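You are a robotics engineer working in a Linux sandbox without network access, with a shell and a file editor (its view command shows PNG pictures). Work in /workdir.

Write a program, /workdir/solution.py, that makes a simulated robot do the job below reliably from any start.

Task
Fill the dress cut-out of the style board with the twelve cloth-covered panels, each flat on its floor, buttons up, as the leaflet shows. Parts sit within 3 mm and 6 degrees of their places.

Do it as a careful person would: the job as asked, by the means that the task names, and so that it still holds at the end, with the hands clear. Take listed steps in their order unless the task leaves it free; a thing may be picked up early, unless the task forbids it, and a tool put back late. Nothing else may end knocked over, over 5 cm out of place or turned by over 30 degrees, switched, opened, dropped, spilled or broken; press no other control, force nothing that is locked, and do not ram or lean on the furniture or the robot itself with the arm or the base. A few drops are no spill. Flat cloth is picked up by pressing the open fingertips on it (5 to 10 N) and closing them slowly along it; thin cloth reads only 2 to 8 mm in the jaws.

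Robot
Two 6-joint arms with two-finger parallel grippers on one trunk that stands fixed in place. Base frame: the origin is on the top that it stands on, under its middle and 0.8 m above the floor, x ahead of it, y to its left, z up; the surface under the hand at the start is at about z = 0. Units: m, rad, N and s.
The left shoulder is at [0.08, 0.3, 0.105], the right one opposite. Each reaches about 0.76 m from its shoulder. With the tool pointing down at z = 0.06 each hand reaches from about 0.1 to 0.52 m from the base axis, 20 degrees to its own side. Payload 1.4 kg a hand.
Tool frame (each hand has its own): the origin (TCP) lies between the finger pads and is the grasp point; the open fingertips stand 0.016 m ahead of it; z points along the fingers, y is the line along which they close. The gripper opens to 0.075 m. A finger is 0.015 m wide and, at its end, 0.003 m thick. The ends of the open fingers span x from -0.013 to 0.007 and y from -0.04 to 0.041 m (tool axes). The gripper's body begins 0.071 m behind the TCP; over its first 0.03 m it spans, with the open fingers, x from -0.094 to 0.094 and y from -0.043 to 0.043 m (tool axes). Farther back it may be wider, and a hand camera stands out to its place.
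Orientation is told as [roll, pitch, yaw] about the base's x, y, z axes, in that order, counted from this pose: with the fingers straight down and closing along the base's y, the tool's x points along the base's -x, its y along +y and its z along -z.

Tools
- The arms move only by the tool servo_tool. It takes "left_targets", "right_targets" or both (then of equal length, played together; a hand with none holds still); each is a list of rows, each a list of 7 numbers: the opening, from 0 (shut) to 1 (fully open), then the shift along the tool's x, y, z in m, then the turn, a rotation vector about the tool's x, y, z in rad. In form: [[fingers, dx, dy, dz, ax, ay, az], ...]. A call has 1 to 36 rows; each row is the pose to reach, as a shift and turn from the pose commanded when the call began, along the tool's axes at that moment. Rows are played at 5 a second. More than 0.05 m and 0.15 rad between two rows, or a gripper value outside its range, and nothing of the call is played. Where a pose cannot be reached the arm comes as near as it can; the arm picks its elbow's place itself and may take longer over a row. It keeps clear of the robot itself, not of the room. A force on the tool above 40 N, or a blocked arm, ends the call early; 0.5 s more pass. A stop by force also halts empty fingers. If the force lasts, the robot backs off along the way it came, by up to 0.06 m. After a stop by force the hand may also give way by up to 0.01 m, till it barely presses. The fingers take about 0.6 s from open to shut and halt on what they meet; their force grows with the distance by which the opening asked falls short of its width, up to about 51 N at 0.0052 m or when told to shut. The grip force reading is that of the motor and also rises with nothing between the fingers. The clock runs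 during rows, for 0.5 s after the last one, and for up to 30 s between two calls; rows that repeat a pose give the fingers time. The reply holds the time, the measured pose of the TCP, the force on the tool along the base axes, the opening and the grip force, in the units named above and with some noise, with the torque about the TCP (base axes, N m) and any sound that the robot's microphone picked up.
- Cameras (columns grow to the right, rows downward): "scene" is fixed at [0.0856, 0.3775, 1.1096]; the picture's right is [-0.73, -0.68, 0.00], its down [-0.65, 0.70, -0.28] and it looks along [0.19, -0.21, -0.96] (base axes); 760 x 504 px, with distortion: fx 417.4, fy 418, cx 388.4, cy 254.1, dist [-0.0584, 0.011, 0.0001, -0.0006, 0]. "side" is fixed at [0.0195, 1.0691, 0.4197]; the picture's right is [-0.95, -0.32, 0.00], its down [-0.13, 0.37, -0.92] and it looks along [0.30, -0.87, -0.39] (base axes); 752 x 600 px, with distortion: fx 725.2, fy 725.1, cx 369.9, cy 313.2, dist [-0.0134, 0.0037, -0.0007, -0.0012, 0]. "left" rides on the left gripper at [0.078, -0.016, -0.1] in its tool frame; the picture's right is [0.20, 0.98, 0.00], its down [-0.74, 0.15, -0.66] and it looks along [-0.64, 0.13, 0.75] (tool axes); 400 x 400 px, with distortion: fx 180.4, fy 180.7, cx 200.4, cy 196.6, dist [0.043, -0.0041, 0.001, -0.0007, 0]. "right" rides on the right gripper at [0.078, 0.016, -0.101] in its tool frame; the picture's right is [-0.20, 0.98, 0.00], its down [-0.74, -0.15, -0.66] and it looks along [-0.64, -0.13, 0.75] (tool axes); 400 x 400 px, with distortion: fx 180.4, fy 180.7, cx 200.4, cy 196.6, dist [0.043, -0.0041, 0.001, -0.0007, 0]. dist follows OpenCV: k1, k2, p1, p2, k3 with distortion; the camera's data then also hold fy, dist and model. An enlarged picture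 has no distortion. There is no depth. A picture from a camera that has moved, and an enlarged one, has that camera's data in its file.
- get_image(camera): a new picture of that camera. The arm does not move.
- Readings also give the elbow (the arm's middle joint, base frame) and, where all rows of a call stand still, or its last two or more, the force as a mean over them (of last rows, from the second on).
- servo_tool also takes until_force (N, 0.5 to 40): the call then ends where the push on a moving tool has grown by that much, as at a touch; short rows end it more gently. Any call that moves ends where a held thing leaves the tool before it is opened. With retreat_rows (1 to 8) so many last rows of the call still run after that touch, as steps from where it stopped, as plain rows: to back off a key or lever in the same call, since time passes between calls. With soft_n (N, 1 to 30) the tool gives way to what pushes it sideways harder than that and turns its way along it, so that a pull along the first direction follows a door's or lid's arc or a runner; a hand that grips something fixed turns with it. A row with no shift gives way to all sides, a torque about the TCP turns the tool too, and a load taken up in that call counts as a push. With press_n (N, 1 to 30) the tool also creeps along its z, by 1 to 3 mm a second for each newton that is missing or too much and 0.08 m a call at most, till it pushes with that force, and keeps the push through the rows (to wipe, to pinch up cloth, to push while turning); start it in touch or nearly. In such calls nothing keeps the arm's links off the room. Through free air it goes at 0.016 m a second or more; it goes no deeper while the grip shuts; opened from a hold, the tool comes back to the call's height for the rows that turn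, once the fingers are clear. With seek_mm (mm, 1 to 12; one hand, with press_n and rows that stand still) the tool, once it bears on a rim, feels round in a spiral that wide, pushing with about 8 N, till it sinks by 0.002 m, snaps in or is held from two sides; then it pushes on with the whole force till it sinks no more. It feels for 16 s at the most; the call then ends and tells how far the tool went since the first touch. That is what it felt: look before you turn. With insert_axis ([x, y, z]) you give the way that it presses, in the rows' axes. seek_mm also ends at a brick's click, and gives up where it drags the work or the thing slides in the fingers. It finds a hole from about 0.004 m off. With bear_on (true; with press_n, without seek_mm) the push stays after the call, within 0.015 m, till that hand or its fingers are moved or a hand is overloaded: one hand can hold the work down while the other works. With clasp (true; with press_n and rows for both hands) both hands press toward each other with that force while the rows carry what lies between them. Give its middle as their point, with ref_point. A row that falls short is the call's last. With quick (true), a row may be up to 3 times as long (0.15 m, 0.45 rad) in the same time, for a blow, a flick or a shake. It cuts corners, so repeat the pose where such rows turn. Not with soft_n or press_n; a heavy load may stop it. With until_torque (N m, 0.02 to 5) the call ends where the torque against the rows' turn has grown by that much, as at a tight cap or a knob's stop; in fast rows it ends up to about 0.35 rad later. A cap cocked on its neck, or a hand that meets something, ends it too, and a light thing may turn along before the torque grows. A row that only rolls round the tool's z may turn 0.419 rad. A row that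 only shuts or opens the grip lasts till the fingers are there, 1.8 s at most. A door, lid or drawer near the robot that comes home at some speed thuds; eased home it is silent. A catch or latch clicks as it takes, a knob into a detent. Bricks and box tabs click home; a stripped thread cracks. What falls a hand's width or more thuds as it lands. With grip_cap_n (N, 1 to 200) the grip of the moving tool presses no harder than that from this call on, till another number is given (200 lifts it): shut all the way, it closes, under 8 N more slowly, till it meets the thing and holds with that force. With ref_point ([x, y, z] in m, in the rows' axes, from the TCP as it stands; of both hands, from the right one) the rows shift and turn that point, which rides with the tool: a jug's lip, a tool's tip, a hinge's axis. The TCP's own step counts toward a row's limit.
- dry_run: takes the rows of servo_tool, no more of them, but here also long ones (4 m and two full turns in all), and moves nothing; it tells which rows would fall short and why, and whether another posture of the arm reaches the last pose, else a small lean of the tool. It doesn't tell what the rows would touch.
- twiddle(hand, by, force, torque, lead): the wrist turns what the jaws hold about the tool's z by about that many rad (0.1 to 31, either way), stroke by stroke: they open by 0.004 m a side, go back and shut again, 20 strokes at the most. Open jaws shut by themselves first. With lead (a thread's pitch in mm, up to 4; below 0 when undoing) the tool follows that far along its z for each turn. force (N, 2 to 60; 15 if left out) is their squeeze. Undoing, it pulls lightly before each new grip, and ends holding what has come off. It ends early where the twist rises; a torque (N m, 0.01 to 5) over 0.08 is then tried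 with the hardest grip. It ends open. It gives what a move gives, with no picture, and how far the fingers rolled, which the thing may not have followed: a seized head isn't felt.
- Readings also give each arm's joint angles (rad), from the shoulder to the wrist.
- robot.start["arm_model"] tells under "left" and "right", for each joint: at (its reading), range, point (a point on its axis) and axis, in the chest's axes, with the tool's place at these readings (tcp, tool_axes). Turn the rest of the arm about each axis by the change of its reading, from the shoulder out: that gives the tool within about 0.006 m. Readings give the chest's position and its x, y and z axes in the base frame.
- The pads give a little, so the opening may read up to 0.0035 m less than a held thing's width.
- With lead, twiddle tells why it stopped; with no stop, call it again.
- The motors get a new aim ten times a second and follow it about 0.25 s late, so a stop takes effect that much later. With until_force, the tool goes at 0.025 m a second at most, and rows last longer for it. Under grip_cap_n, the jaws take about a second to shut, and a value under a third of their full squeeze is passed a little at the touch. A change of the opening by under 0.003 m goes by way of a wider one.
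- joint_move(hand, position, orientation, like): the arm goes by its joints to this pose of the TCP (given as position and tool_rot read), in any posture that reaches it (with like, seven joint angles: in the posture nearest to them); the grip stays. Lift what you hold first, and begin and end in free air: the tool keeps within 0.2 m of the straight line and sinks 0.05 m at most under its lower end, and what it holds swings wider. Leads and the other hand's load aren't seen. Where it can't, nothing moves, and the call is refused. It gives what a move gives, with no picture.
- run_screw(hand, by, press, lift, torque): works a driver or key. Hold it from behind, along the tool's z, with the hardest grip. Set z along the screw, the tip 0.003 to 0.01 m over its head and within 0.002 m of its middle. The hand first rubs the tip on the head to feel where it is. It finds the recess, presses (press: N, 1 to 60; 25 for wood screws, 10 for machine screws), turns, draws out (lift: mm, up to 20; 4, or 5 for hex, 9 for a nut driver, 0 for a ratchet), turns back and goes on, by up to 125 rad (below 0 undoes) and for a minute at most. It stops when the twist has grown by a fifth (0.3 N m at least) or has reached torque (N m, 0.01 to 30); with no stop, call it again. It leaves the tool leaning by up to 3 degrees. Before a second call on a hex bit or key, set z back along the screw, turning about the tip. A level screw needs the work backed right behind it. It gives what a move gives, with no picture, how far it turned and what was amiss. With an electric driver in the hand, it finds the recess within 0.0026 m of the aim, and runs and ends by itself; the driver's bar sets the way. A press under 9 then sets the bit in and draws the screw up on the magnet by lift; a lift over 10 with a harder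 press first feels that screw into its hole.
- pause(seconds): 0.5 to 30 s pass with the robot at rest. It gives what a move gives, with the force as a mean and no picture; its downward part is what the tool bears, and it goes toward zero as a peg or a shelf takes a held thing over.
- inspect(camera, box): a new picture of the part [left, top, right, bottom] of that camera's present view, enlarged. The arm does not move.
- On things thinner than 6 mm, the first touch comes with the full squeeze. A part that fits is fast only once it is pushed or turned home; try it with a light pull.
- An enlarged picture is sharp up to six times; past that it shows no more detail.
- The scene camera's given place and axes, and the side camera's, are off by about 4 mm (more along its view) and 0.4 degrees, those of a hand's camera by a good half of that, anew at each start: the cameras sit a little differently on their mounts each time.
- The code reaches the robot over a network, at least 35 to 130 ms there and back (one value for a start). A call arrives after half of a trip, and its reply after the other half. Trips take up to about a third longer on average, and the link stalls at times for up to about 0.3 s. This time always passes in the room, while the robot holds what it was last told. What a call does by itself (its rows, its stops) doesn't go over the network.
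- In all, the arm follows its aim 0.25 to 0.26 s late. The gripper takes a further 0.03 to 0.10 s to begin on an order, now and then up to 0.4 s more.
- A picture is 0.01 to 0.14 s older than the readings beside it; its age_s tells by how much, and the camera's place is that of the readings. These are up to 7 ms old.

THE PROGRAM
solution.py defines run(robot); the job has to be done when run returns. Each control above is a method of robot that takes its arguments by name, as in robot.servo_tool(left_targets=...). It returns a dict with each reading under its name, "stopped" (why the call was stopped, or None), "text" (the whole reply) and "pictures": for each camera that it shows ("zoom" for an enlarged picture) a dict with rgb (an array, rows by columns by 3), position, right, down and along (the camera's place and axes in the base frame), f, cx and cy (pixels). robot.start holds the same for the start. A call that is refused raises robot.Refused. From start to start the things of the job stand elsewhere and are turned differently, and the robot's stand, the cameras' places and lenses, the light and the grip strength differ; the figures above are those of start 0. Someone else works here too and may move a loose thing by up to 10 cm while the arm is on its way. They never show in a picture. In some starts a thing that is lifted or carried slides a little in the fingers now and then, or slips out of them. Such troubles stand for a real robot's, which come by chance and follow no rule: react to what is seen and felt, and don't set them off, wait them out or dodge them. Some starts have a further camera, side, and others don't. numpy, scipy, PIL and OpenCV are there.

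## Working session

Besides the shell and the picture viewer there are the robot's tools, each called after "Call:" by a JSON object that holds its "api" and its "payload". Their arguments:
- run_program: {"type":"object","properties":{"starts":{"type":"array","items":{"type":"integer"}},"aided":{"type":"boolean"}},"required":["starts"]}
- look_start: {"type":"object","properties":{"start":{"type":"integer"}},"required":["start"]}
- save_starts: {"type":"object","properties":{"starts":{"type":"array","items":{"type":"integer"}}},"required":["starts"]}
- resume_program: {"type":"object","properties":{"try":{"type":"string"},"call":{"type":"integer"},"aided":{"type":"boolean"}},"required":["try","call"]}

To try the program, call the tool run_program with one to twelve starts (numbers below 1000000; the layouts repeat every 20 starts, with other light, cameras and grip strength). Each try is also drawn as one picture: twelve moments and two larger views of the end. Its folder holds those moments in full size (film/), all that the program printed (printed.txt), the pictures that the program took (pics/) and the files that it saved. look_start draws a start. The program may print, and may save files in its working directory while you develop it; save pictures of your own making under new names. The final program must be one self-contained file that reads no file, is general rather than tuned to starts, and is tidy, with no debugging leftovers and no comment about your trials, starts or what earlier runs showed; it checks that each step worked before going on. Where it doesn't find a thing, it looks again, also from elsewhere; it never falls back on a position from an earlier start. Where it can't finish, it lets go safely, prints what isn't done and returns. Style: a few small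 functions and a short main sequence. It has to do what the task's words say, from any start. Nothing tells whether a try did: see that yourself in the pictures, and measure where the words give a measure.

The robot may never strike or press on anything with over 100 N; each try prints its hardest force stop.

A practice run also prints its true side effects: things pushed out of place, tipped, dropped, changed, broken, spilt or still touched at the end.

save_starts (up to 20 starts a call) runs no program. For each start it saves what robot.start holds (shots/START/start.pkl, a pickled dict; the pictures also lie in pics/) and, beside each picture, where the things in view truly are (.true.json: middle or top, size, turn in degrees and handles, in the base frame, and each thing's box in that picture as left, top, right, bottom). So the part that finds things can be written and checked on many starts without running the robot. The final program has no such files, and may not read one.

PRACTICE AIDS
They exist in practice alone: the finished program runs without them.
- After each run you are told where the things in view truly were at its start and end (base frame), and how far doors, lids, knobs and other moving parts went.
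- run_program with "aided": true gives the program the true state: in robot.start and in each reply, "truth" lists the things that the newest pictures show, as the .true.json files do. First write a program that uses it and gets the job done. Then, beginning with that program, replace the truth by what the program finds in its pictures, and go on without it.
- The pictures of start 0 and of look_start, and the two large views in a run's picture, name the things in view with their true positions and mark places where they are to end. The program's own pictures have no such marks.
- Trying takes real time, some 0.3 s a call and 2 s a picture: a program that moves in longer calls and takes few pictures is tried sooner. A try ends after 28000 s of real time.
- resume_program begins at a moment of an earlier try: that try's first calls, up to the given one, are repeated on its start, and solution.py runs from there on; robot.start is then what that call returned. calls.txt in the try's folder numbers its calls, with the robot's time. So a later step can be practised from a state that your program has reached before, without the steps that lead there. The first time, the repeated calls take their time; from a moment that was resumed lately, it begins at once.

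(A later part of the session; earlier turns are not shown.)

Call:
{"api": "run_program", "payload": {"starts": [81250,92471,13692,24813,35034,46255,57476,68697,79818,80039]}}

```text
start 81250: the program ran to its end; ended at 832 s after 353 calls; force stops 0; side effects: none; picture: runs/034_start81250/film.png
truly, at the start (base frame, m): dress style board middle [0.382, 0.26, 0.011], turned -90.0 degrees; pink bodice panel middle [0.381, -0.046, 0.024], turned -96.0 degrees; yellow bodice panel middle [0.222, 0.644, 0.015], turned -44.0 degrees; green sleeve panel middle [0.546, -0.2, 0.015], turned 176.0 degrees; blue sleeve panel middle [0.421, 0.496, 0.024], turned 66.0 degrees; purple waistband panel middle [0.183, 0.538, 0.015], turned 13.0 degrees; orange peplum panel middle [0.639, -0.063, 0.015], turned 168.0 degrees; teal peplum panel middle [0.509, 0.496, 0.024], turned 83.0 degrees; blue gore panel middle [0.274, -0.05, 0.024], turned 117.0 degrees; red gore panel middle [0.186, -0.042, 0.015], turned 7.0 degrees; green gore panel middle [0.352, 0.642, 0.015], turned -86.0 degrees; yellow flounce panel middle [0.495, 0.643, 0.015], turned 179.0 degrees; pink flounce panel middle [0.278, 0.056, 0.024], turned 174.0 degrees; yellow tailor chalk middle [0.376, -0.262, 0.004], turned -70.0 degrees; pattern weight middle [0.38, -0.38, 0.02], turned -90.0 degrees; green tape measure middle [0.256, -0.31, 0.002], its own corners [[0.217, -0.247, 0.0], [0.271, -0.218, 0.0], [0.253, -0.223, 0.0], [0.199, -0.253, 0.0]], 97% lying open
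truly, at the end (base frame, m): dress style board middle [0.382, 0.26, 0.011], turned -90.0 degrees; pink bodice panel middle [0.474, 0.287, 0.029], turned -90.0 degrees; yellow bodice panel middle [0.474, 0.234, 0.029], turned -90.0 degrees; green sleeve panel middle [0.483, 0.336, 0.029], turned -90.0 degrees; blue sleeve panel middle [0.483, 0.185, 0.029], turned -90.0 degrees; purple waistband panel middle [0.417, 0.261, 0.029], turned -90.0 degrees; orange peplum panel middle [0.383, 0.293, 0.029], turned -90.0 degrees; teal peplum panel middle [0.383, 0.226, 0.029], turned -90.0 degrees; blue gore panel middle [0.327, 0.298, 0.029], turned -90.0 degrees; red gore panel middle [0.328, 0.26, 0.029], turned -90.0 degrees; green gore panel middle [0.328, 0.222, 0.029], turned -90.0 degrees; yellow flounce panel middle [0.268, 0.309, 0.029], turned -90.0 degrees; pink flounce panel middle [0.269, 0.213, 0.029], turned -90.0 degrees; pattern weight middle [0.38, -0.38, 0.02], turned -90.0 degrees; green tape measure middle [0.256, -0.31, 0.002], its own corners [[0.217, -0.247, 0.0], [0.271, -0.218, 0.0], [0.253, -0.223, 0.0], [0.199, -0.253, 0.0]], 97% lying open; pattern weight middle [0.4, -0.465, 0.02], turned -90.0 degrees
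All twelve panels sit in the cut-out.

start 92471: the program ran to its end; ended at 836 s after 357 calls; force stops 0; side effects: none; picture: runs/034_start92471/film.png
truly, at the start (base frame, m): dress style board middle [0.382, 0.16, 0.011], turned -90.0 degrees; pink bodice panel middle [0.506, -0.117, 0.024], turned 10.0 degrees; yellow bodice panel middle [0.29, 0.36, 0.024], turned -98.0 degrees; green sleeve panel middle [0.379, -0.125, 0.024], turned -55.0 degrees; blue sleeve panel middle [0.661, 0.467, 0.015], turned 149.0 degrees; purple waistband panel middle [0.18, 0.34, 0.015], turned -14.0 degrees; orange peplum panel middle [0.509, -0.24, 0.015], turned 136.0 degrees; teal peplum panel middle [0.276, 0.446, 0.024], turned -165.0 degrees; blue gore panel middle [0.28, -0.132, 0.024], turned -100.0 degrees; red gore panel middle [0.375, -0.04, 0.024], turned -78.0 degrees; green gore panel middle [0.49, 0.356, 0.024], turned -85.0 degrees; yellow flounce panel middle [0.474, 0.448, 0.024], turned -5.0 degrees; pink flounce panel middle [0.278, -0.044, 0.024], turned 174.0 degrees; yellow tailor chalk middle [0.376, -0.362, 0.004], turned -70.0 degrees; first panel board middle [0.382, 0.407, 0.007], turned -90.0 degrees; pattern weight middle [0.38, -0.48, 0.02], turned -90.0 degrees
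truly, at the end (base frame, m): dress style board middle [0.382, 0.16, 0.011], turned -90.0 degrees; pink bodice panel middle [0.473, 0.187, 0.029], turned -90.0 degrees; yellow bodice panel middle [0.473, 0.135, 0.029], turned -90.0 degrees; green sleeve panel middle [0.483, 0.235, 0.029], turned -90.0 degrees; blue sleeve panel middle [0.483, 0.085, 0.029], turned -91.0 degrees; purple waistband panel middle [0.416, 0.16, 0.029], turned -89.0 degrees; orange peplum panel middle [0.383, 0.194, 0.029], turned -90.0 degrees; teal peplum panel middle [0.383, 0.126, 0.029], turned -90.0 degrees; blue gore panel middle [0.328, 0.199, 0.029], turned -90.0 degrees; red gore panel middle [0.328, 0.161, 0.029], turned -90.0 degrees; green gore panel middle [0.328, 0.122, 0.029], turned -90.0 degrees; yellow flounce panel middle [0.268, 0.209, 0.029], turned -90.0 degrees; pink flounce panel middle [0.269, 0.112, 0.029], turned -90.0 degrees; green tape measure middle [0.256, -0.41, 0.002], its own corners [[0.217, -0.347, 0.0], [0.271, -0.318, 0.0], [0.253, -0.323, 0.0], [0.199, -0.353, 0.0]], 97% lying open; yellow tailor chalk middle [0.376, -0.362, 0.004], turned -70.0 degrees; pattern weight middle [0.38, -0.48, 0.02], turned -90.0 degrees
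All twelve panels sit in the cut-out.

start 13692: the program ran to its end; ended at 783 s after 323 calls; force stops 0; side effects: none; picture: runs/034_start13692/film.png
truly, at the start (base frame, m): dress style board middle [0.332, 0.21, 0.011], turned -90.0 degrees; pink bodice panel middle [0.426, 0.008, 0.024], turned -84.0 degrees; yellow bodice panel middle [0.24, 0.39, 0.024], turned -98.0 degrees; green sleeve panel middle [0.617, -0.083, 0.015], turned -180.0 degrees; blue sleeve panel middle [0.294, 0.475, 0.024], turned -169.0 degrees; purple waistband panel middle [0.34, 0.387, 0.024], turned -10.0 degrees; orange peplum panel middle [0.528, -0.228, 0.015], turned -3.0 degrees; teal peplum panel middle [0.3, 0.589, 0.015], turned -72.0 degrees; blue gore panel middle [0.282, -0.084, 0.024], turned -175.0 degrees; red gore panel middle [0.325, 0.01, 0.024], turned -78.0 degrees; green gore panel middle [0.439, 0.386, 0.024], turned -85.0 degrees; yellow flounce panel middle [0.424, 0.478, 0.024], turned -5.0 degrees; pink flounce panel middle [0.228, 0.006, 0.024], turned 174.0 degrees; yellow tailor chalk middle [0.326, -0.312, 0.004], turned -70.0 degrees; first panel board middle [0.332, 0.437, 0.007], turned -90.0 degrees; pattern weight middle [0.33, -0.43, 0.02], turned -90.0 degrees
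truly, at the end (base frame, m): dress style board middle [0.332, 0.21, 0.011], turned -90.0 degrees; pink bodice panel middle [0.424, 0.236, 0.029], turned -90.0 degrees; yellow bodice panel middle [0.424, 0.185, 0.029], turned -90.0 degrees; green sleeve panel middle [0.434, 0.286, 0.029], turned -90.0 degrees; blue sleeve panel middle [0.433, 0.135, 0.029], turned -90.0 degrees; purple waistband panel middle [0.367, 0.21, 0.029], turned -90.0 degrees; orange peplum panel middle [0.333, 0.244, 0.029], turned -90.0 degrees; teal peplum panel middle [0.334, 0.177, 0.029], turned -90.0 degrees; blue gore panel middle [0.278, 0.248, 0.029], turned -90.0 degrees; red gore panel middle [0.277, 0.211, 0.029], turned -90.0 degrees; green gore panel middle [0.277, 0.172, 0.029], turned -90.0 degrees; yellow flounce panel middle [0.219, 0.256, 0.029], turned -90.0 degrees; pink flounce panel middle [0.218, 0.161, 0.029], turned -90.0 degrees; pattern weight middle [0.33, -0.43, 0.02], turned -90.0 degrees; yellow tailor chalk middle [0.326, -0.312, 0.004], turned -70.0 degrees; pattern weight middle [0.35, -0.515, 0.02], turned -90.0 degrees
All twelve panels sit in the cut-out.

start 24813: the program ran to its end; ended at 715 s after 307 calls; force stops 0; side effects: none; picture: runs/034_start24813/film.png
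truly, at the start (base frame, m): dress style board middle [0.326, 0.212, 0.011], turned -90.0 degrees; pink bodice panel middle [0.426, 0.008, 0.024], turned -84.0 degrees; yellow bodice panel middle [0.211, 0.455, 0.024], turned -176.0 degrees; green sleeve panel middle [0.329, -0.075, 0.024], turned -55.0 degrees; blue sleeve panel middle [0.363, 0.603, 0.015], turned 92.0 degrees; purple waistband panel middle [0.282, 0.528, 0.024], turned 0.0 degrees; orange peplum panel middle [0.481, -0.215, 0.015], turned -54.0 degrees; teal peplum panel middle [0.269, 0.598, 0.015], turned -163.0 degrees; blue gore panel middle [0.23, -0.082, 0.024], turned -100.0 degrees; red gore panel middle [0.325, 0.01, 0.024], turned -78.0 degrees; green gore panel middle [0.419, 0.394, 0.024], turned -90.0 degrees; yellow flounce panel middle [0.306, 0.468, 0.024], turned 168.0 degrees; pink flounce panel middle [0.228, 0.006, 0.024], turned 174.0 degrees; yellow tailor chalk middle [0.326, -0.312, 0.004], turned -70.0 degrees; first panel board middle [0.332, 0.457, 0.007], turned -90.0 degrees; pattern weight middle [0.33, -0.43, 0.02], turned -90.0 degrees
truly, at the end (base frame, m): dress style board middle [0.326, 0.212, 0.011], turned -90.0 degrees; pink bodice panel middle [0.418, 0.239, 0.029], turned -90.0 degrees; yellow bodice panel middle [0.418, 0.187, 0.029], turned -90.0 degrees; green sleeve panel middle [0.427, 0.287, 0.029], turned -90.0 degrees; blue sleeve panel middle [0.428, 0.137, 0.029], turned -89.0 degrees; purple waistband panel middle [0.36, 0.211, 0.029], turned -89.0 degrees; orange peplum panel middle [0.327, 0.245, 0.029], turned -89.0 degrees; teal peplum panel middle [0.327, 0.178, 0.029], turned -90.0 degrees; blue gore panel middle [0.271, 0.249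, 0.029], turned -89.0 degrees; red gore panel middle [0.272, 0.212, 0.029], turned -89.0 degrees; green gore panel middle [0.272, 0.173, 0.029], turned -90.0 degrees; yellow flounce panel middle [0.212, 0.258, 0.029], turned -90.0 degrees; pink flounce panel middle [0.212, 0.163, 0.029], turned -89.0 degrees; pattern weight middle [0.33, -0.43, 0.02], turned -90.0 degrees; yellow tailor chalk middle [0.326, -0.312, 0.004], turned -70.0 degrees; green tape measure middle [0.206, -0.36, 0.002], its own corners [[0.167, -0.297, 0.0], [0.221, -0.268, 0.0], [0.203, -0.273, 0.0], [0.149, -0.303, 0.0]], 97% lying open
yellow flounce: it needs another grasp where it lies now
All twelve panels sit in the cut-out.

start 35034: the program ran to its end; ended at 764 s after 326 calls; force stops 0; side effects: none; picture: runs/034_start35034/film.png
truly, at the start (base frame, m): dress style board middle [0.382, 0.21, 0.011], turned -90.0 degrees; pink bodice panel middle [0.404, 0.02, 0.024], turned 97.0 degrees; yellow bodice panel middle [0.335, 0.374, 0.024], turned 95.0 degrees; green sleeve panel middle [0.379, -0.075, 0.024], turned -55.0 degrees; blue sleeve panel middle [0.347, 0.475, 0.024], turned -28.0 degrees; purple waistband panel middle [0.379, 0.592, 0.015], turned -46.0 degrees; orange peplum panel middle [0.48, -0.078, 0.024], turned -10.0 degrees; teal peplum panel middle [0.201, 0.586, 0.015], turned 69.0 degrees; blue gore panel middle [0.28, -0.082, 0.024], turned -100.0 degrees; red gore panel middle [0.488, -0.23, 0.015], turned 114.0 degrees; green gore panel middle [0.439, 0.393, 0.024], turned 42.0 degrees; yellow flounce panel middle [0.474, 0.478, 0.024], turned -5.0 degrees; pink flounce panel middle [0.278, 0.006, 0.024], turned 174.0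 degrees; yellow tailor chalk middle [0.376, -0.312, 0.004], turned -70.0 degrees; pattern weight middle [0.38, -0.43, 0.02], turned -90.0 degrees; first panel board middle [0.382, 0.437, 0.007], turned -90.0 degrees
truly, at the end (base frame, m): dress style board middle [0.382, 0.21, 0.011], turned -90.0 degrees; pink bodice panel middle [0.474, 0.235, 0.029], turned -90.0 degrees; yellow bodice panel middle [0.474, 0.183, 0.029], turned -90.0 degrees; green sleeve panel middle [0.484, 0.285, 0.029], turned -90.0 degrees; blue sleeve panel middle [0.483, 0.135, 0.029], turned -90.0 degrees; purple waistband panel middle [0.416, 0.21, 0.029], turned -89.0 degrees; orange peplum panel middle [0.382, 0.243, 0.029], turned -90.0 degrees; teal peplum panel middle [0.382, 0.177, 0.029], turned -90.0 degrees; blue gore panel middle [0.327, 0.249, 0.029], turned -90.0 degrees; red gore panel middle [0.327, 0.209, 0.029], turned -90.0 degrees; green gore panel middle [0.327, 0.172, 0.029], turned -90.0 degrees; yellow flounce panel middle [0.269, 0.258, 0.029], turned -90.0 degrees; pink flounce panel middle [0.268, 0.163, 0.029], turned -90.0 degrees; green tape measure middle [0.256, -0.36, 0.002], its own corners [[0.217, -0.297, 0.0], [0.271, -0.268, 0.0], [0.253, -0.273, 0.0], [0.199, -0.303, 0.0]], 97% lying open; pattern weight middle [0.38, -0.43, 0.02], turned -90.0 degrees; yellow tailor chalk middle [0.376, -0.312, 0.004], turned -70.0 degrees
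All twelve panels sit in the cut-out.

start 46255: the program ran to its end; ended at 776 s after 322 calls; force stops 0; side effects: none; picture: runs/034_start46255/film.png
truly, at the start (base frame, m): dress style board middle [0.332, 0.21, 0.011], turned -90.0 degrees; pink bodice panel middle [0.426, 0.008, 0.024], turned -84.0 degrees; yellow bodice panel middle [0.414, 0.582, 0.015], turned 88.0 degrees; green sleeve panel middle [0.329, -0.075, 0.024], turned -55.0 degrees; blue sleeve panel middle [0.333, 0.497, 0.024], turned -115.0 degrees; purple waistband panel middle [0.26, 0.411, 0.024], turned -29.0 degrees; orange peplum panel middle [0.43, -0.078, 0.024], turned -10.0 degrees; teal peplum panel middle [0.127, 0.424, 0.015], turned -166.0 degrees; blue gore panel middle [0.23, -0.082, 0.024], turned -100.0 degrees; red gore panel middle [0.495, -0.224, 0.015], turned 94.0 degrees; green gore panel middle [0.439, 0.406, 0.024], turned -85.0 degrees; yellow flounce panel middle [0.424, 0.498, 0.024], turned -5.0 degrees; pink flounce panel middle [0.228, 0.006, 0.024], turned 174.0 degrees; yellow tailor chalk middle [0.326, -0.312, 0.004], turned -70.0 degrees; first panel board middle [0.332, 0.457, 0.007], turned -90.0 degrees; pattern weight middle [0.33, -0.43, 0.02], turned -90.0 degrees
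truly, at the end (base frame, m): dress style board middle [0.332, 0.21, 0.011], turned -90.0 degrees; pink bodice panel middle [0.424, 0.236, 0.029], turned -90.0 degrees; yellow bodice panel middle [0.424, 0.185, 0.029], turned -90.0 degrees; green sleeve panel middle [0.434, 0.284, 0.029], turned -90.0 degrees; blue sleeve panel middle [0.432, 0.134, 0.029], turned -90.0 degrees; purple waistband panel middle [0.367, 0.209, 0.029], turned -89.0 degrees; orange peplum panel middle [0.333, 0.244, 0.029], turned -90.0 degrees; teal peplum panel middle [0.333, 0.176, 0.029], turned -90.0 degrees; blue gore panel middle [0.277, 0.247, 0.029], turned -90.0 degrees; red gore panel middle [0.277, 0.209, 0.029], turned -90.0 degrees; green gore panel middle [0.278, 0.172, 0.029], turned -90.0 degrees; yellow flounce panel middle [0.219, 0.258, 0.029], turned -90.0 degrees; pink flounce panel middle [0.22, 0.163, 0.029], turned -90.0 degrees; pattern weight middle [0.33, -0.43, 0.02], turned -90.0 degrees; yellow tailor chalk middle [0.326, -0.312, 0.004], turned -70.0 degrees; pattern weight middle [0.35, -0.515, 0.02], turned -90.0 degrees
All twelve panels sit in the cut-out.

start 57476: the program ran to its end; ended at 749 s after 319 calls; force stops 0; side effects: none; picture: runs/034_start57476/film.png
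truly, at the start (base frame, m): dress style board middle [0.332, 0.21, 0.011], turned -90.0 degrees; pink bodice panel middle [0.439, -0.04, 0.024], turned 101.0 degrees; yellow bodice panel middle [0.24, 0.41, 0.024], turned -98.0 degrees; green sleeve panel middle [0.245, -0.082, 0.024], turned -47.0 degrees; blue sleeve panel middle [0.137, 0.439, 0.015], turned -174.0 degrees; purple waistband panel middle [0.34, 0.407, 0.024], turned -10.0 degrees; orange peplum panel middle [0.361, -0.214, 0.015], turned 109.0 degrees; teal peplum panel middle [0.212, 0.602, 0.015], turned -151.0 degrees; blue gore panel middle [0.13, -0.039, 0.015], turned 4.0 degrees; red gore panel middle [0.325, 0.01, 0.024], turned -78.0 degrees; green gore panel middle [0.312, 0.598, 0.015], turned 76.0 degrees; yellow flounce panel middle [0.45, 0.42, 0.024], turned 74.0 degrees; pink flounce panel middle [0.228, 0.006, 0.024], turned 174.0 degrees; yellow tailor chalk middle [0.326, -0.312, 0.004], turned -70.0 degrees; pattern weight middle [0.33, -0.43, 0.02], turned -90.0 degrees; first panel board middle [0.332, 0.457, 0.007], turned -90.0 degrees
truly, at the end (base frame, m): dress style board middle [0.332, 0.21, 0.011], turned -90.0 degrees; pink bodice panel middle [0.424, 0.236, 0.029], turned -90.0 degrees; yellow bodice panel middle [0.423, 0.185, 0.029], turned -90.0 degrees; green sleeve panel middle [0.433, 0.284, 0.029], turned -90.0 degrees; blue sleeve panel middle [0.433, 0.135, 0.029], turned -90.0 degrees; purple waistband panel middle [0.366, 0.21, 0.029], turned -90.0 degrees; orange peplum panel middle [0.333, 0.244, 0.029], turned -90.0 degrees; teal peplum panel middle [0.332, 0.177, 0.029], turned -90.0 degrees; blue gore panel middle [0.277, 0.249, 0.029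], turned -90.0 degrees; red gore panel middle [0.276, 0.209, 0.029], turned -90.0 degrees; green gore panel middle [0.276, 0.172, 0.029], turned -90.0 degrees; yellow flounce panel middle [0.219, 0.257, 0.029], turned -90.0 degrees; pink flounce panel middle [0.217, 0.162, 0.029], turned -90.0 degrees; pattern weight middle [0.33, -0.43, 0.02], turned -90.0 degrees; yellow tailor chalk middle [0.326, -0.312, 0.004], turned -70.0 degrees; green tape measure middle [0.206, -0.36, 0.002], its own corners [[0.167, -0.297, 0.0], [0.221, -0.268, 0.0], [0.203, -0.273, 0.0], [0.149, -0.303, 0.0]], 97% lying open
All twelve panels sit in the cut-out.

start 68697: the program ran to its end; ended at 795 s after 342 calls; force stops 0; side effects: none; picture: runs/034_start68697/film.png
truly, at the start (base frame, m): dress style board middle [0.382, 0.16, 0.011], turned -90.0 degrees; pink bodice panel middle [0.496, -0.241, 0.015], turned -100.0 degrees; yellow bodice panel middle [0.281, 0.409, 0.024], turned 48.0 degrees; green sleeve panel middle [0.379, -0.125, 0.024], turned -55.0 degrees; blue sleeve panel middle [0.684, 0.463, 0.015], turned 48.0 degrees; purple waistband panel middle [0.39, 0.357, 0.024], turned -10.0 degrees; orange peplum panel middle [0.501, -0.1, 0.024], turned -76.0 degrees; teal peplum panel middle [0.291, 0.561, 0.015], turned -8.0 degrees; blue gore panel middle [0.28, -0.132, 0.024], turned -100.0 degrees; red gore panel middle [0.389, -0.026, 0.024], turned -106.0 degrees; green gore panel middle [0.489, 0.356, 0.024], turned -85.0 degrees; yellow flounce panel middle [0.474, 0.448, 0.024], turned -5.0 degrees; pink flounce panel middle [0.278, -0.044, 0.024], turned 174.0 degrees; yellow tailor chalk middle [0.376, -0.362, 0.004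], turned -70.0 degrees; first panel board middle [0.382, 0.407, 0.007], turned -90.0 degrees; pattern weight middle [0.38, -0.48, 0.02], turned -90.0 degrees
truly, at the end (base frame, m): dress style board middle [0.382, 0.16, 0.011], turned -90.0 degrees; pink bodice panel middle [0.474, 0.185, 0.029], turned -90.0 degrees; yellow bodice panel middle [0.473, 0.133, 0.029], turned -90.0 degrees; green sleeve panel middle [0.484, 0.234, 0.029], turned -90.0 degrees; blue sleeve panel middle [0.483, 0.084, 0.029], turned -90.0 degrees; purple waistband panel middle [0.417, 0.16, 0.029], turned -90.0 degrees; orange peplum panel middle [0.384, 0.194, 0.029], turned -90.0 degrees; teal peplum panel middle [0.384, 0.126, 0.029], turned -90.0 degrees; blue gore panel middle [0.329, 0.198, 0.029], turned -90.0 degrees; red gore panel middle [0.327, 0.159, 0.029], turned -90.0 degrees; green gore panel middle [0.329, 0.122, 0.029], turned -90.0 degrees; yellow flounce panel middle [0.269, 0.208, 0.029], turned -90.0 degrees; pink flounce panel middle [0.268, 0.112, 0.029], turned -90.0 degrees; green tape measure middle [0.256, -0.41, 0.002], its own corners [[0.217, -0.347, 0.0], [0.271, -0.318, 0.0], [0.253, -0.323, 0.0], [0.199, -0.353, 0.0]], 97% lying open; yellow tailor chalk middle [0.376, -0.362, 0.004], turned -70.0 degrees; pattern weight middle [0.38, -0.48, 0.02], turned -90.0 degrees
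All twelve panels sit in the cut-out.

start 79818: the program ran to its end; ended at 854 s after 347 calls; force stops 0; side effects: none; picture: runs/034_start79818/film.png
truly, at the start (base frame, m): dress style board middle [0.332, 0.06, 0.011], turned -90.0 degrees; pink bodice panel middle [0.426, -0.142, 0.024], turned -84.0 degrees; yellow bodice panel middle [0.24, 0.26, 0.024], turned -98.0 degrees; green sleeve panel middle [0.333, -0.244, 0.024], turned 33.0 degrees; blue sleeve panel middle [0.333, 0.347, 0.024], turned -115.0 degrees; purple waistband panel middle [0.141, 0.234, 0.015], turned 59.0 degrees; orange peplum panel middle [0.48, -0.3, 0.015], turned -41.0 degrees; teal peplum panel middle [0.216, 0.448, 0.015], turned 146.0 degrees; blue gore panel middle [0.208, -0.243, 0.024], turned -176.0 degrees; red gore panel middle [0.325, -0.14, 0.024], turned -78.0 degrees; green gore panel middle [0.44, 0.256, 0.024], turned -85.0 degrees; yellow flounce panel middle [0.424, 0.348, 0.024], turned -5.0 degrees; pink flounce panel middle [0.228, -0.144, 0.024], turned 174.0 degrees; first panel board middle [0.332, 0.307, 0.007], turned -90.0 degrees; second panel board middle [0.332, -0.187, 0.007], turned -90.0 degrees; yellow tailor chalk middle [0.326, -0.462, 0.004], turned -70.0 degrees
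truly, at the end (base frame, m): dress style board middle [0.332, 0.06, 0.011], turned -90.0 degrees; pink bodice panel middle [0.424, 0.086, 0.029], turned -90.0 degrees; yellow bodice panel middle [0.424, 0.035, 0.029], turned -90.0 degrees; green sleeve panel middle [0.433, 0.135, 0.029], turned -90.0 degrees; blue sleeve panel middle [0.433, -0.015, 0.029], turned -90.0 degrees; purple waistband panel middle [0.367, 0.061, 0.029], turned -91.0 degrees; orange peplum panel middle [0.333, 0.094, 0.029], turned -89.0 degrees; teal peplum panel middle [0.333, 0.026, 0.029], turned -91.0 degrees; blue gore panel middle [0.277, 0.099, 0.029], turned -90.0 degrees; red gore panel middle [0.277, 0.06, 0.029], turned -90.0 degrees; green gore panel middle [0.278, 0.021, 0.029], turned -90.0 degrees; yellow flounce panel middle [0.218, 0.108, 0.029], turned -90.0 degrees; pink flounce panel middle [0.218, 0.013, 0.029], turned -90.0 degrees; yellow tailor chalk middle [0.326, -0.462, 0.004], turned -70.0 degrees; green tape measure middle [0.206, -0.51, 0.002], its own corners [[0.167, -0.447, 0.0], [0.221, -0.418, 0.0], [0.203, -0.423, 0.0], [0.149, -0.453, 0.0]], 97% lying open; pattern weight middle [0.33, -0.58, 0.02], turned -90.0 degrees
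All twelve panels sit in the cut-out.

start 80039: the program ran to its end; ended at 867 s after 356 calls; force stops 0; side effects: none; picture: runs/034_start80039/film.png
truly, at the start (base frame, m): dress style board middle [0.382, 0.11, 0.011], turned -90.0 degrees; pink bodice panel middle [0.476, -0.092, 0.024], turned -84.0 degrees; yellow bodice panel middle [0.29, 0.31, 0.024], turned -98.0 degrees; green sleeve panel middle [0.443, -0.193, 0.024], turned -64.0 degrees; blue sleeve panel middle [0.383, 0.397, 0.024], turned -115.0 degrees; purple waistband panel middle [0.39, 0.307, 0.024], turned -10.0 degrees; orange peplum panel middle [0.603, -0.169, 0.015], turned -106.0 degrees; teal peplum panel middle [0.249, 0.408, 0.024], turned 90.0 degrees; blue gore panel middle [0.465, -0.334, 0.015], turned 93.0 degrees; red gore panel middle [0.375, -0.09, 0.024], turned -78.0 degrees; green gore panel middle [0.464, 0.498, 0.015], turned 64.0 degrees; yellow flounce panel middle [0.474, 0.398, 0.024], turned -5.0 degrees; pink flounce panel middle [0.278, -0.094, 0.024], turned 174.0 degrees; first panel board middle [0.382, 0.357, 0.007], turned -90.0 degrees; yellow tailor chalk middle [0.376, -0.412, 0.004], turned -70.0 degrees; second panel board middle [0.382, -0.137, 0.007], turned -90.0 degrees
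truly, at the end (base frame, m): dress style board middle [0.382, 0.11, 0.011], turned -90.0 degrees; pink bodice panel middle [0.474, 0.137, 0.029], turned -90.0 degrees; yellow bodice panel middle [0.474, 0.084, 0.029], turned -90.0 degrees; green sleeve panel middle [0.483, 0.186, 0.029], turned -90.0 degrees; blue sleeve panel middle [0.484, 0.035, 0.029], turned -90.0 degrees; purple waistband panel middle [0.417, 0.111, 0.029], turned -90.0 degrees; orange peplum panel middle [0.382, 0.145, 0.029], turned -89.0 degrees; teal peplum panel middle [0.383, 0.077, 0.029], turned -90.0 degrees; blue gore panel middle [0.328, 0.149, 0.029], turned -90.0 degrees; red gore panel middle [0.328, 0.109, 0.029], turned -90.0 degrees; green gore panel middle [0.328, 0.072, 0.029], turned -90.0 degrees; yellow flounce panel middle [0.268, 0.159, 0.029], turned -89.0 degrees; pink flounce panel middle [0.268, 0.061, 0.029], turned -90.0 degrees; yellow tailor chalk middle [0.376, -0.412, 0.004], turned -70.0 degrees; green tape measure middle [0.256, -0.46, 0.002], its own corners [[0.217, -0.397, 0.0], [0.271, -0.368, 0.0], [0.253, -0.373, 0.0], [0.199, -0.403, 0.0]], 97% lying open; pattern weight middle [0.38, -0.53, 0.02], turned -90.0 degrees
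All twelve panels sit in the cut-out.
```

```bash
cd /workdir && md5sum solution.py dev/final_v45.py && wc solution.py && ls runs | tail -25 && ls runs/034_start80039
```

```text
029fab4d0a9596c7dcbbf0856645305b  solution.py
029fab4d0a9596c7dcbbf0856645305b  dev/final_v45.py
 1126  7047 53201 solution.py
032_start516
032_start518
032_start531
032_start538
032_start558
033_start14703
033_start25924
033_start36145
033_start47366
033_start58587
033_start69808
033_start70029
033_start71240
033_start83561
033_start92382
034_start13692
034_start24813
034_start35034
034_start46255
034_start57476
034_start68697
034_start79818
034_start80039
034_start81250
034_start92471
calls.txt
film
film.png
pics
printed.txt
solution.py
```

```bash
cd /workdir && cut -c1-220 solution.py | head -420
```

```text
"""Fill the dress cut-out of the style board with its twelve panels, in the leaflet's order.

Lengths are in mm and poses are 4 x 4 matrices. A panel's frame lies on its top face under the
button; the board's frame lies in the middle of its top face, with y toward the neckline.
"""
from collections import namedtuple
from contextlib import suppress
from functools import lru_cache

import cv2
import numpy as np
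from numpy.linalg import inv, norm
from scipy.ndimage import gaussian_filter1d, map_coordinates
from scipy.spatial.transform import Rotation


# ---------------------------------------------------------------- poses

def pose(shift=(0, 0, 0), turn=(0, 0, 0)):
    """Pose from a shift and a rotation vector or matrix."""
    result = np.eye(4)
    result[:3, :3] = turn if np.ndim(turn) == 2 else Rotation.from_rotvec(turn).as_matrix()
    result[:3, 3] = shift
    return result


def twist(frame):
    """A pose's shift and rotation vector as six numbers."""
    return np.r_[frame[:3, 3], Rotation.from_matrix(frame[:3, :3]).as_rotvec()]


def apart(first, second, weights):
    return norm(twist(inv(first) @ second) * weights)


def apply(frame, points):
    return np.asarray(points) @ frame[:3, :3].T + frame[:3, 3]


def up(height):
    return pose((0, 0, height))


def spin(angle):
    return pose(turn=(0, 0, angle))


def heading(frame):
    return np.arctan2(frame[1, 0], frame[0, 0])


def slope(frame):
    return np.arccos(np.clip(frame[2, 2], -1, 1))


def levelled(frame, height):
    return pose((*frame[:2, 3], height)) @ spin(heading(frame))


def at_height(points, height):
    return np.c_[points, np.full(len(points), height)]


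def mirrored(outline):
    return [(-x, y) for x, y in reversed(outline)]


def normals(outline):
    """Outward normals of an anticlockwise polygon's sides."""
    sides = np.roll(outline, -1, 0) - outline
    return sides[:, ::-1] * (1, -1) / norm(sides, axis=1, keepdims=True)


def gap(first, second):
    """The distance between two convex polygons across a side; below 0 where they overlap."""
    return max(((b[:, None] - a) * normals(a)).sum(2).min(0).max() for a, b in ((first, second), (second, first)))


class Setback(Exception):
    """A step didn't work."""


# ---------------------------------------------------------------- the dress

BOARD_TOP, CUT_DEPTH, THICK, BUTTON_RADIUS, BUTTON_TOP = 21.0, 7.0, 15.0, 8.0, 15.0
HALF_DRESS = [(96, -139), (60, -87), (52, -21), (68, -21), (34, 24), (34, 46), (46, 91),
              (88, 71), (105, 109), (52, 133), (22, 139)]
DRESS = np.array(HALF_DRESS + [(0, 106)] + mirrored(HALF_DRESS), float)
CARD = np.array([(120, -160), (120, 160), (-120, 160), (-120, -160)], float)
WALL_PLAY = 0.2    # the cut-out is this much larger than the dress

BODICE = [(0, 46), (34, 46), (46, 91), (52, 133), (22, 139), (0, 106)]
SLEEVE = [(46, 91), (88, 71), (105, 109), (52, 133)]
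PEPLUM = [(0, -21), (68, -21), (34, 24), (0, 24)]
GORE = [(21, -87), (60, -87), (52, -21), (16, -21)]
FLOUNCE = [(0, -139), (96, -139), (60, -87), (0, -87)]
LEAFLET = {
    "pink bodice": mirrored(BODICE), "yellow bodice": BODICE,
    "green sleeve": mirrored(SLEEVE), "blue sleeve": SLEEVE,
    "purple waistband": [(-34, 24), (34, 24), (34, 46), (-34, 46)],
    "orange peplum": mirrored(PEPLUM), "teal peplum": PEPLUM,
    "blue gore": mirrored(GORE), "green gore": GORE,
    "red gore": [(-21, -87), (21, -87), (16, -21), (-16, -21)],
    "yellow flounce": mirrored(FLOUNCE), "pink flounce": FLOUNCE,
}

REPEAT = 21.25    # the prints repeat on one staggered lattice over the whole dress
DYES = dict(pink=(228, 90, 146), yellow=(228, 186, 35), green=(40, 135, 75), blue=(40, 72, 170),
            purple=(95, 45, 135), orange=(228, 108, 35), teal=(25, 135, 135), red=(195, 40, 45),
            white=(238, 235, 220), ink=(50, 40, 40))


def rings(x, y, lean):
    """A motif is a list of signed distances, one for each dye, drawn over one another."""
    r = np.hypot(x, y)
    return [r - 7.5, r - 5.25, r - 2.7]


def fan(x, y, lean):
    r, angle = np.hypot(x, y), abs(np.arctan2(x, y))
    return [np.maximum(r - 8.95, r * (angle - np.radians(a))) for a in (70, 50, 30, 10)] + [r - 2.55]


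def leaf(x, y, lean):
    along, across = (x + lean * y) / np.sqrt(2), abs(y - lean * x) / np.sqrt(2)
    blade = (across - 3.85 * (1 - (along / 9.3) ** 2)) / np.hypot(1, 0.089 * along)
    return [np.maximum(blade, -across - 0.1), np.hypot(abs(x) - REPEAT / 2, y) - 1.6]


def diamond(x, y, lean):
    d = 0.781 * abs(x) + 0.625 * abs(y)
    return [d - 5.08, d - 2.65]


PRINTS = dict(pink=(rings, "yellow pink white"), teal=(rings, "yellow teal pink"),
              yellow=(fan, "red red red red green"), orange=(fan, "blue blue blue blue white"),
              green=(leaf, "yellow orange"), red=(leaf, "white yellow"),
              blue=(diamond, "orange white"), purple=(diamond, "yellow white"))


def cloth(colour, x, y, step):
    """The printed cloth of a ground colour at the dress coordinates x, y."""
    motif, dyes = PRINTS[colour]
    row = np.round((y - 1) / REPEAT)
    shapes = motif((x + (row + 1) * REPEAT / 2) % REPEAT - REPEAT / 2, y - 1 - row * REPEAT, row % 2 * 2 - 1)
    image = np.zeros((*x.shape, 3)) + DYES[colour]
    for shape, dye in zip(shapes, dyes.split()):
        for distance, paint in ((shape, dye), (abs(shape) - 0.3, "ink")):
            image += np.clip(0.5 - distance / step, 0, 1)[..., None] * (DYES[paint] - image)
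    return np.float32(image)


class Panel:
    def __init__(self, name):
        self.name, self.colour = name, name.split()[0]
        moments = cv2.moments(np.float32(LEAFLET[name]))
        middle = np.array([moments["m10"], moments["m01"]]) / moments["m00"]
        self.outline = LEAFLET[name] - middle
        self.seat = pose((*middle, THICK - CUT_DEPTH))    # its place, in the board's frame
        self.laid = None     # where it was last seen in the cut-out, in the board's frame
        self.loose = None    # where it was last seen elsewhere, in the base frame
        self.tried = []      # the grasps that have come to nothing since it was last put somewhere
        self.attempts = 0

    @lru_cache(maxsize=None)
    def face(self, step):
        """The top face on a grid: points, colours and which points lie clear of the edge."""
        (x0, y0), (nx, ny) = self.outline.min(0), np.int32(np.ptp(self.outline, axis=0) / step)
        fine = round(step / 0.25)
        x, y = np.meshgrid(x0 + 0.25 * np.arange(nx * fine), y0 + 0.25 * np.arange(ny * fine))
        image = cloth(self.colour, x + self.seat[0, 3], y + self.seat[1, 3], 0.25)
        points, image = (cv2.resize(a, (nx, ny), interpolation=cv2.INTER_AREA) for a in (np.dstack([x, y]), image))
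        outside = ((points[:, :, None] - self.outline) * normals(self.outline)).sum(3).max(2)
        return points, image, outside < -1.8

    def corners(self, frame):
        """Where the corners of the underside lie, seen from above."""
        return apply(frame, at_height(self.outline, -THICK))[:, :2]

    def solids(self, frame, depth=THICK):
        """Corners of the body, down to the depth, and of the button."""
        angles = np.arange(12) * np.pi / 6
        circle = BUTTON_RADIUS * np.c_[np.cos(angles), np.sin(angles)]
        body = np.r_[at_height(self.outline, 0), at_height(self.outline, -depth)]
        button = np.r_[at_height(circle * 1.12, 0), at_height(circle * 1.12, 13), at_height(circle * 0.7, BUTTON_TOP)]
        return [apply(frame, body), apply(frame, button)]

    def sits(self, frame):
        """Whether the panel, at this pose in the board's frame, lies on the floor at its place."""
        miss = twist(inv(self.seat) @ frame)
        return norm(miss[:2]) < 3 and abs(miss[5]) < np.radians(6) and miss[2] < 2.5 and slope(frame) < 0.06


# ---------------------------------------------------------------- seeing

def camera_frame(picture):
    axes = np.array([picture["right"], picture["down"], picture["along"]]).T
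    return pose(1000 * np.array(picture["position"]), Rotation.from_matrix(axes).as_matrix())


class View:
    """A picture, the pose of its camera and the convex solids that stand in its way."""

    def __init__(self, picture, frame=None, blockers=()):
        self.picture, self.rgb = picture, np.float32(picture["rgb"])
        self.lens = np.array([[picture["f"], 0, picture["cx"]], [0, picture["f"], picture["cy"]], [0, 0, 1]])
        self.frame = camera_frame(picture) if frame is None else frame
        self.blockers = list(blockers)

    def eye(self, frame):
        return (inv(frame) @ self.frame)[:3, 3]

    def project(self, points):
        rays = apply(inv(self.frame), points) @ self.lens.T
        return rays[..., :2] / np.maximum(rays[..., 2:], 1)

    def clear(self, solids=(), margin=3):
        """1 for each pixel that no solid covers."""
        mask = np.ones(self.rgb.shape[:2], np.float32)
        for solid in [*self.blockers, *solids]:
            cv2.fillConvexPoly(mask, cv2.convexHull(np.int32(self.project(solid) * 8)), 0, shift=3)
        return cv2.erode(mask, np.ones((2 * margin + 1,) * 2), borderValue=0)

    def flatten(self, image, frame, corner, shape, step):
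        """The image as it lies on a grid in the frame's xy plane."""
        pixels = step * self.lens[0, 0] / norm(self.eye(frame))
        if pixels > 1.3:
            image = cv2.GaussianBlur(image, (0, 0), 0.4 * np.sqrt(pixels ** 2 - 1))
        grid = np.array([[step, 0, corner[0]], [0, step, corner[1]], [0, 0, 1]])
        warp = self.lens @ (inv(self.frame) @ frame)[:3, [0, 1, 3]] @ grid
        return cv2.warpPerspective(image, warp, (int(shape[1]), int(shape[0])),
                                   flags=cv2.WARP_INVERSE_MAP | cv2.INTER_LINEAR)


def blur(image, sigma):
    return cv2.GaussianBlur(image, (0, 0), sigma)


def hue(rgb):
    """Two colour coordinates that shadows leave alone; grey is 0."""
    return np.float32(rgb @ [[1, 0.5], [-1, 0.5], [0, -1]] / (rgb.sum(-1, keepdims=True) + 15))


def detail(rgb, mask, sigma):
    """The band-passed logarithm of the masked image, with brightness played down."""
    weight = np.float32(np.dstack([mask] * 3))
    level = np.log(blur(rgb * weight, sigma) / (blur(weight, sigma) + 1e-6) + 0.12 * rgb[mask].mean())
    level -= 0.6 * level.mean(2, keepdims=True)
    level -= blur(level * weight, 4 * sigma) / (blur(weight, 4 * sigma) + 1e-6)
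    return level / (level[mask].std() + 1e-6)


def best_match(image, template, mask=None):
    """Highest correlation of the template in the image, and the column and row of its corner."""
    scores = cv2.matchTemplate(image, template, cv2.TM_CCOEFF_NORMED, mask=mask)
    scores[~(abs(scores) <= 1)] = 0
    _, score, _, place = cv2.minMaxLoc(scores)
    return score, np.array(place)


Fit = namedtuple("Fit", "frame doubt score")


def doubt_of(across, height, tilt, turn):
    """A pose's covariance from its standard deviations."""
    return np.diag(np.square([across, across, height, tilt, tilt, turn]))


ANY_POSE, FLAT, ROUGHLY = doubt_of(30, 20, 0.15, 0.5), doubt_of(30, 5, 0.01, 0.5), doubt_of(4, 1.5, 0.007, 0.02)


def pose_step(view, frame, points, gradients, errors, guess, doubt):
    """One Gauss-Newton step from errors, in standard deviations, at points of the frame's xy plane."""
    eye, (x, y), (gx, gy) = view.eye(frame), points.T, gradients.T
    gz = (gx * (x - eye[0]) + gy * (y - eye[1])) / eye[2]
    jacobian = np.c_[gx, gy, gz, gz * y, -gz * x, gy * x - gx * y]
    remaining = inv(jacobian.T @ jacobian + inv(doubt))
    step = remaining @ (jacobian.T @ errors + inv(doubt) @ twist(inv(frame) @ guess))
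    return frame @ pose(step[:3], step[3:]), remaining


def visible_face(view, panel, frame, step):
    points, _, inner = panel.face(step)
    clear = view.clear(panel.solids(frame)[1:])
    return inner & (view.flatten(clear, frame, points[0, 0], inner.shape, step) > 0.9)


def fit_panel(view, panel, guess, doubt):
    """Align the panel's print with the picture. The score is the correlation reached."""
    frame = guess
    for step in (2, 1, 0.5):
        points, model, _ = panel.face(step)
        for _ in range(8):
            mask = visible_face(view, panel, frame, step)
            if mask.sum() * step ** 2 < 150 or view.eye(frame)[2] < 5:
                return Fit(guess, doubt, 0)
            wanted = detail(model, mask, np.hypot(1.6, 0.25 / step))
            seen = detail(view.flatten(view.rgb, frame, points[0, 0], mask.shape, step), mask, 1.6)
            score = float(np.mean(wanted[mask] * seen[mask]))
            slopes = np.stack(np.gradient((wanted + seen) / 2, step, axis=(1, 0)), -1)[mask]
            errors = (wanted - seen)[mask]
            power = np.square(errors).mean(1, keepdims=True)
            weight, last = 1 / (1 + power / (3 * power.mean())) / (12 * errors.std()), frame
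            frame, remaining = pose_step(view, frame, np.repeat(points[mask], 3, 0),
                                         (slopes * weight[..., None]).reshape(-1, 2),
                                         (errors * weight).ravel(), guess, doubt)
            if norm(twist(inv(last) @ frame) * (1, 1, 0.3, 10, 10, 30)) < 0.08 * step:
                break
    return Fit(frame, remaining, score)


def match_panel(view, panel, guesses, reach, turns, step=2):
    """Slide the panel's colours round each guess at each of the turns. Gives the best fits, best first."""
    points, model, inner = panel.face(step)
    clear, pad, found = view.clear(margin=1)[..., None], round(reach / step), []
    colours = hue(view.rgb) * clear + hue(model)[inner].mean(0) * (1 - clear)
    for frame in (guess @ spin(turn) for guess in guesses for turn in turns):
        eye = view.eye(frame)
        mask = inner & (norm(points + 8 * eye[:2] / eye[2], axis=2) > BUTTON_RADIUS + 1)
        area = view.flatten(colours, frame, points[0, 0] - pad * step, np.add(mask.shape, 2 * pad), step)
        score, place = best_match(blur(area, 0.6), blur(hue(model), 0.7), np.float32(mask))
        found.append((score, frame @ pose((*(place - pad) * step, 0))))
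    return [frame for _, frame in sorted(found, key=lambda item: -item[0])]


def patches(view, panel, frame, reach, step=4):
    """The places round the frame that stand out in the panel's mean colour, the clearest first."""
    _, model, inner = panel.face(2)
    likeness = np.exp(-norm(hue(view.rgb) - hue(model[inner].mean(0)), axis=2) ** 2 / 0.015) * view.clear()
    likeness = view.flatten(likeness, frame, (-reach, -reach), [2 * reach / step] * 2, step)
    share = blur(likeness, 3) - blur(likeness, 9)
    peaks = np.argwhere((share == cv2.dilate(share, np.ones((15, 15)))) & (share > 0.01))
    return [frame @ pose((*(peak[::-1] * step - reach), 0)) for peak in sorted(peaks, key=lambda p: -share[tuple(p)])]


def distinct(frames, count, weights):
    """The first so many poses that differ from each other by more than 10 weighted mm."""
    kept = []
    for frame in frames:
        if len(kept) < count and all(apart(other, frame, weights) > 10 for other in kept):
            kept.append(frame)
    return kept


def agreement(view, panel, frame):
    """How well the colours agree with the print all over the face and end at its outline, from 0 to 1."""
    points, model, inner = panel.face(1)
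    mask = visible_face(view, panel, frame, 1)
    if mask.sum() < 0.25 * inner.sum():
        return 0
    wanted = hue(blur(model, 0.8))[mask]
    seen = hue(blur(view.flatten(view.rgb, frame, points[0, 0], mask.shape, 1), 0.6))[mask]
    if norm(np.median(seen - wanted, axis=0)) > 0.2:
        return 0
    around = view.clear(panel.solids(frame), 1) > view.clear(panel.solids(frame), 6)
    spill = np.sum(norm(hue(view.rgb[around]) - np.median(seen, 0), axis=1) < 0.12) / (around.sum() + 1)
    wanted, seen = wanted - wanted.mean(0), seen - seen.mean(0)
    return float((wanted * seen).sum() / (norm(wanted) * norm(seen) + 1e-6)) * (1 - min(spill, 0.15))


def find_panel(view, panel, guesses, reach, turns, doubt):
    """The panel's pose within reach of one of the guesses; None if it isn't there."""
    best, least = None, 0.66
    for frame in distinct(match_panel(view, panel, guesses, reach, turns), 4, (1, 1, 1, 30, 30, 30)):
        frame, _, score = fit_panel(view, panel, frame, doubt)
        score *= agreement(view, panel, frame)
        if score > least:
            best, least = frame, score
    return best


@lru_cache(maxsize=None)
def board_edges():
    """Points along the rim of the cut-out, and the ways from dark to light there."""
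    spots = [(a + t * (b - a) / norm(b - a) + WALL_PLAY * normal, normal)
             for a, b, normal in zip(DRESS, np.roll(DRESS, -1, 0), normals(DRESS))
             for t in np.arange(2.5, norm(b - a) - 2.5, 1.5)]
    return np.array(spots).swapaxes(0, 1)


def edge_offsets(view, frame, reach, solids):
    """For each visible edge point: its index, how far off the picture shows it, and if it shows at all."""
    points, ways = board_edges()
    offsets = np.linspace(-reach - 1, reach + 1, 61)
    probes = (points[:, None] + offsets[:, None] * ways[:, None]).reshape(-1, 2)
    pixels = view.project(apply(frame, at_height(probes, 0))).T[::-1].reshape(2, len(points), -1)
    index = np.flatnonzero(map_coordinates(view.clear(solids, 4), pixels[:, :, 30], order=1) > 0.99)
    profiles = map_coordinates(view.rgb.min(2), pixels[:, index], order=1, mode="nearest")
    spacing = offsets[1] - offsets[0]
    rise = gaussian_filter1d(profiles, max(0.35 / spacing, 1), axis=1, order=1)
    peak = rise[:, 1:-1].argmax(1) + 1
    before, at, after = (rise[np.arange(len(peak)), peak + k] for k in (-1, 0, 1))
    shift = offsets[peak] + spacing * np.clip((after - before) / (4 * at - 2 * before - 2 * after + 1e-9), -1, 1)
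    return index, shift, (at / spacing > 0.08 * profiles.max(1)) & (abs(shift) < reach)


def fit_board(view, guess, doubt, solids, reaches):
    """Align the board's edges with the picture. The score is the share of edge points met."""
    (points, ways), frame = board_edges(), guess
    for reach in reaches:
        index, shift, shows = edge_offsets(view, frame, reach, solids(frame))
        if shows.sum() < 12:
            return Fit(guess, doubt, 0)
        spots, way = points[index][shows], ways[index][shows]
        rays = apply(frame, at_height(spots + shift[shows, None] * way, 0))
        for spread in reach * np.array([1, 0.5, 0.3, 0.2, 0.2]):
            eye, ends = view.eye(frame), apply(inv(frame), rays)
            hits = eye[:2] + (ends[:, :2] - eye[:2]) * eye[2] / (eye[2] - ends[:, 2:])
            errors = ((hits - spots) * way).sum(1)
            weight = 1 / (1 + (errors / spread) ** 2) / (0.6 * reach)
            frame, remaining = pose_step(view, frame, spots, way * weight[:, None], errors * weight, guess, doubt)
    return Fit(frame, remaining, np.sum(abs(errors) < 0.5) / (len(index) + 8))


def match_board(view, guess, reach, turns, step=3):
    """Slide the board's light top and dark cut-out round the guess at each of the turns."""
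    corner, pad, found = CARD.min(0) - 4 * step, round(reach / step), []
    model = np.zeros(np.int32(-2 * corner[::-1] / step), np.float32)
    for outline, level in ((CARD * 1.04, -0.5), (CARD, 1), (DRESS, -1)):
        cv2.fillPoly(model, [np.int32((outline - corner) / step * 8)], level, shift=3)
```

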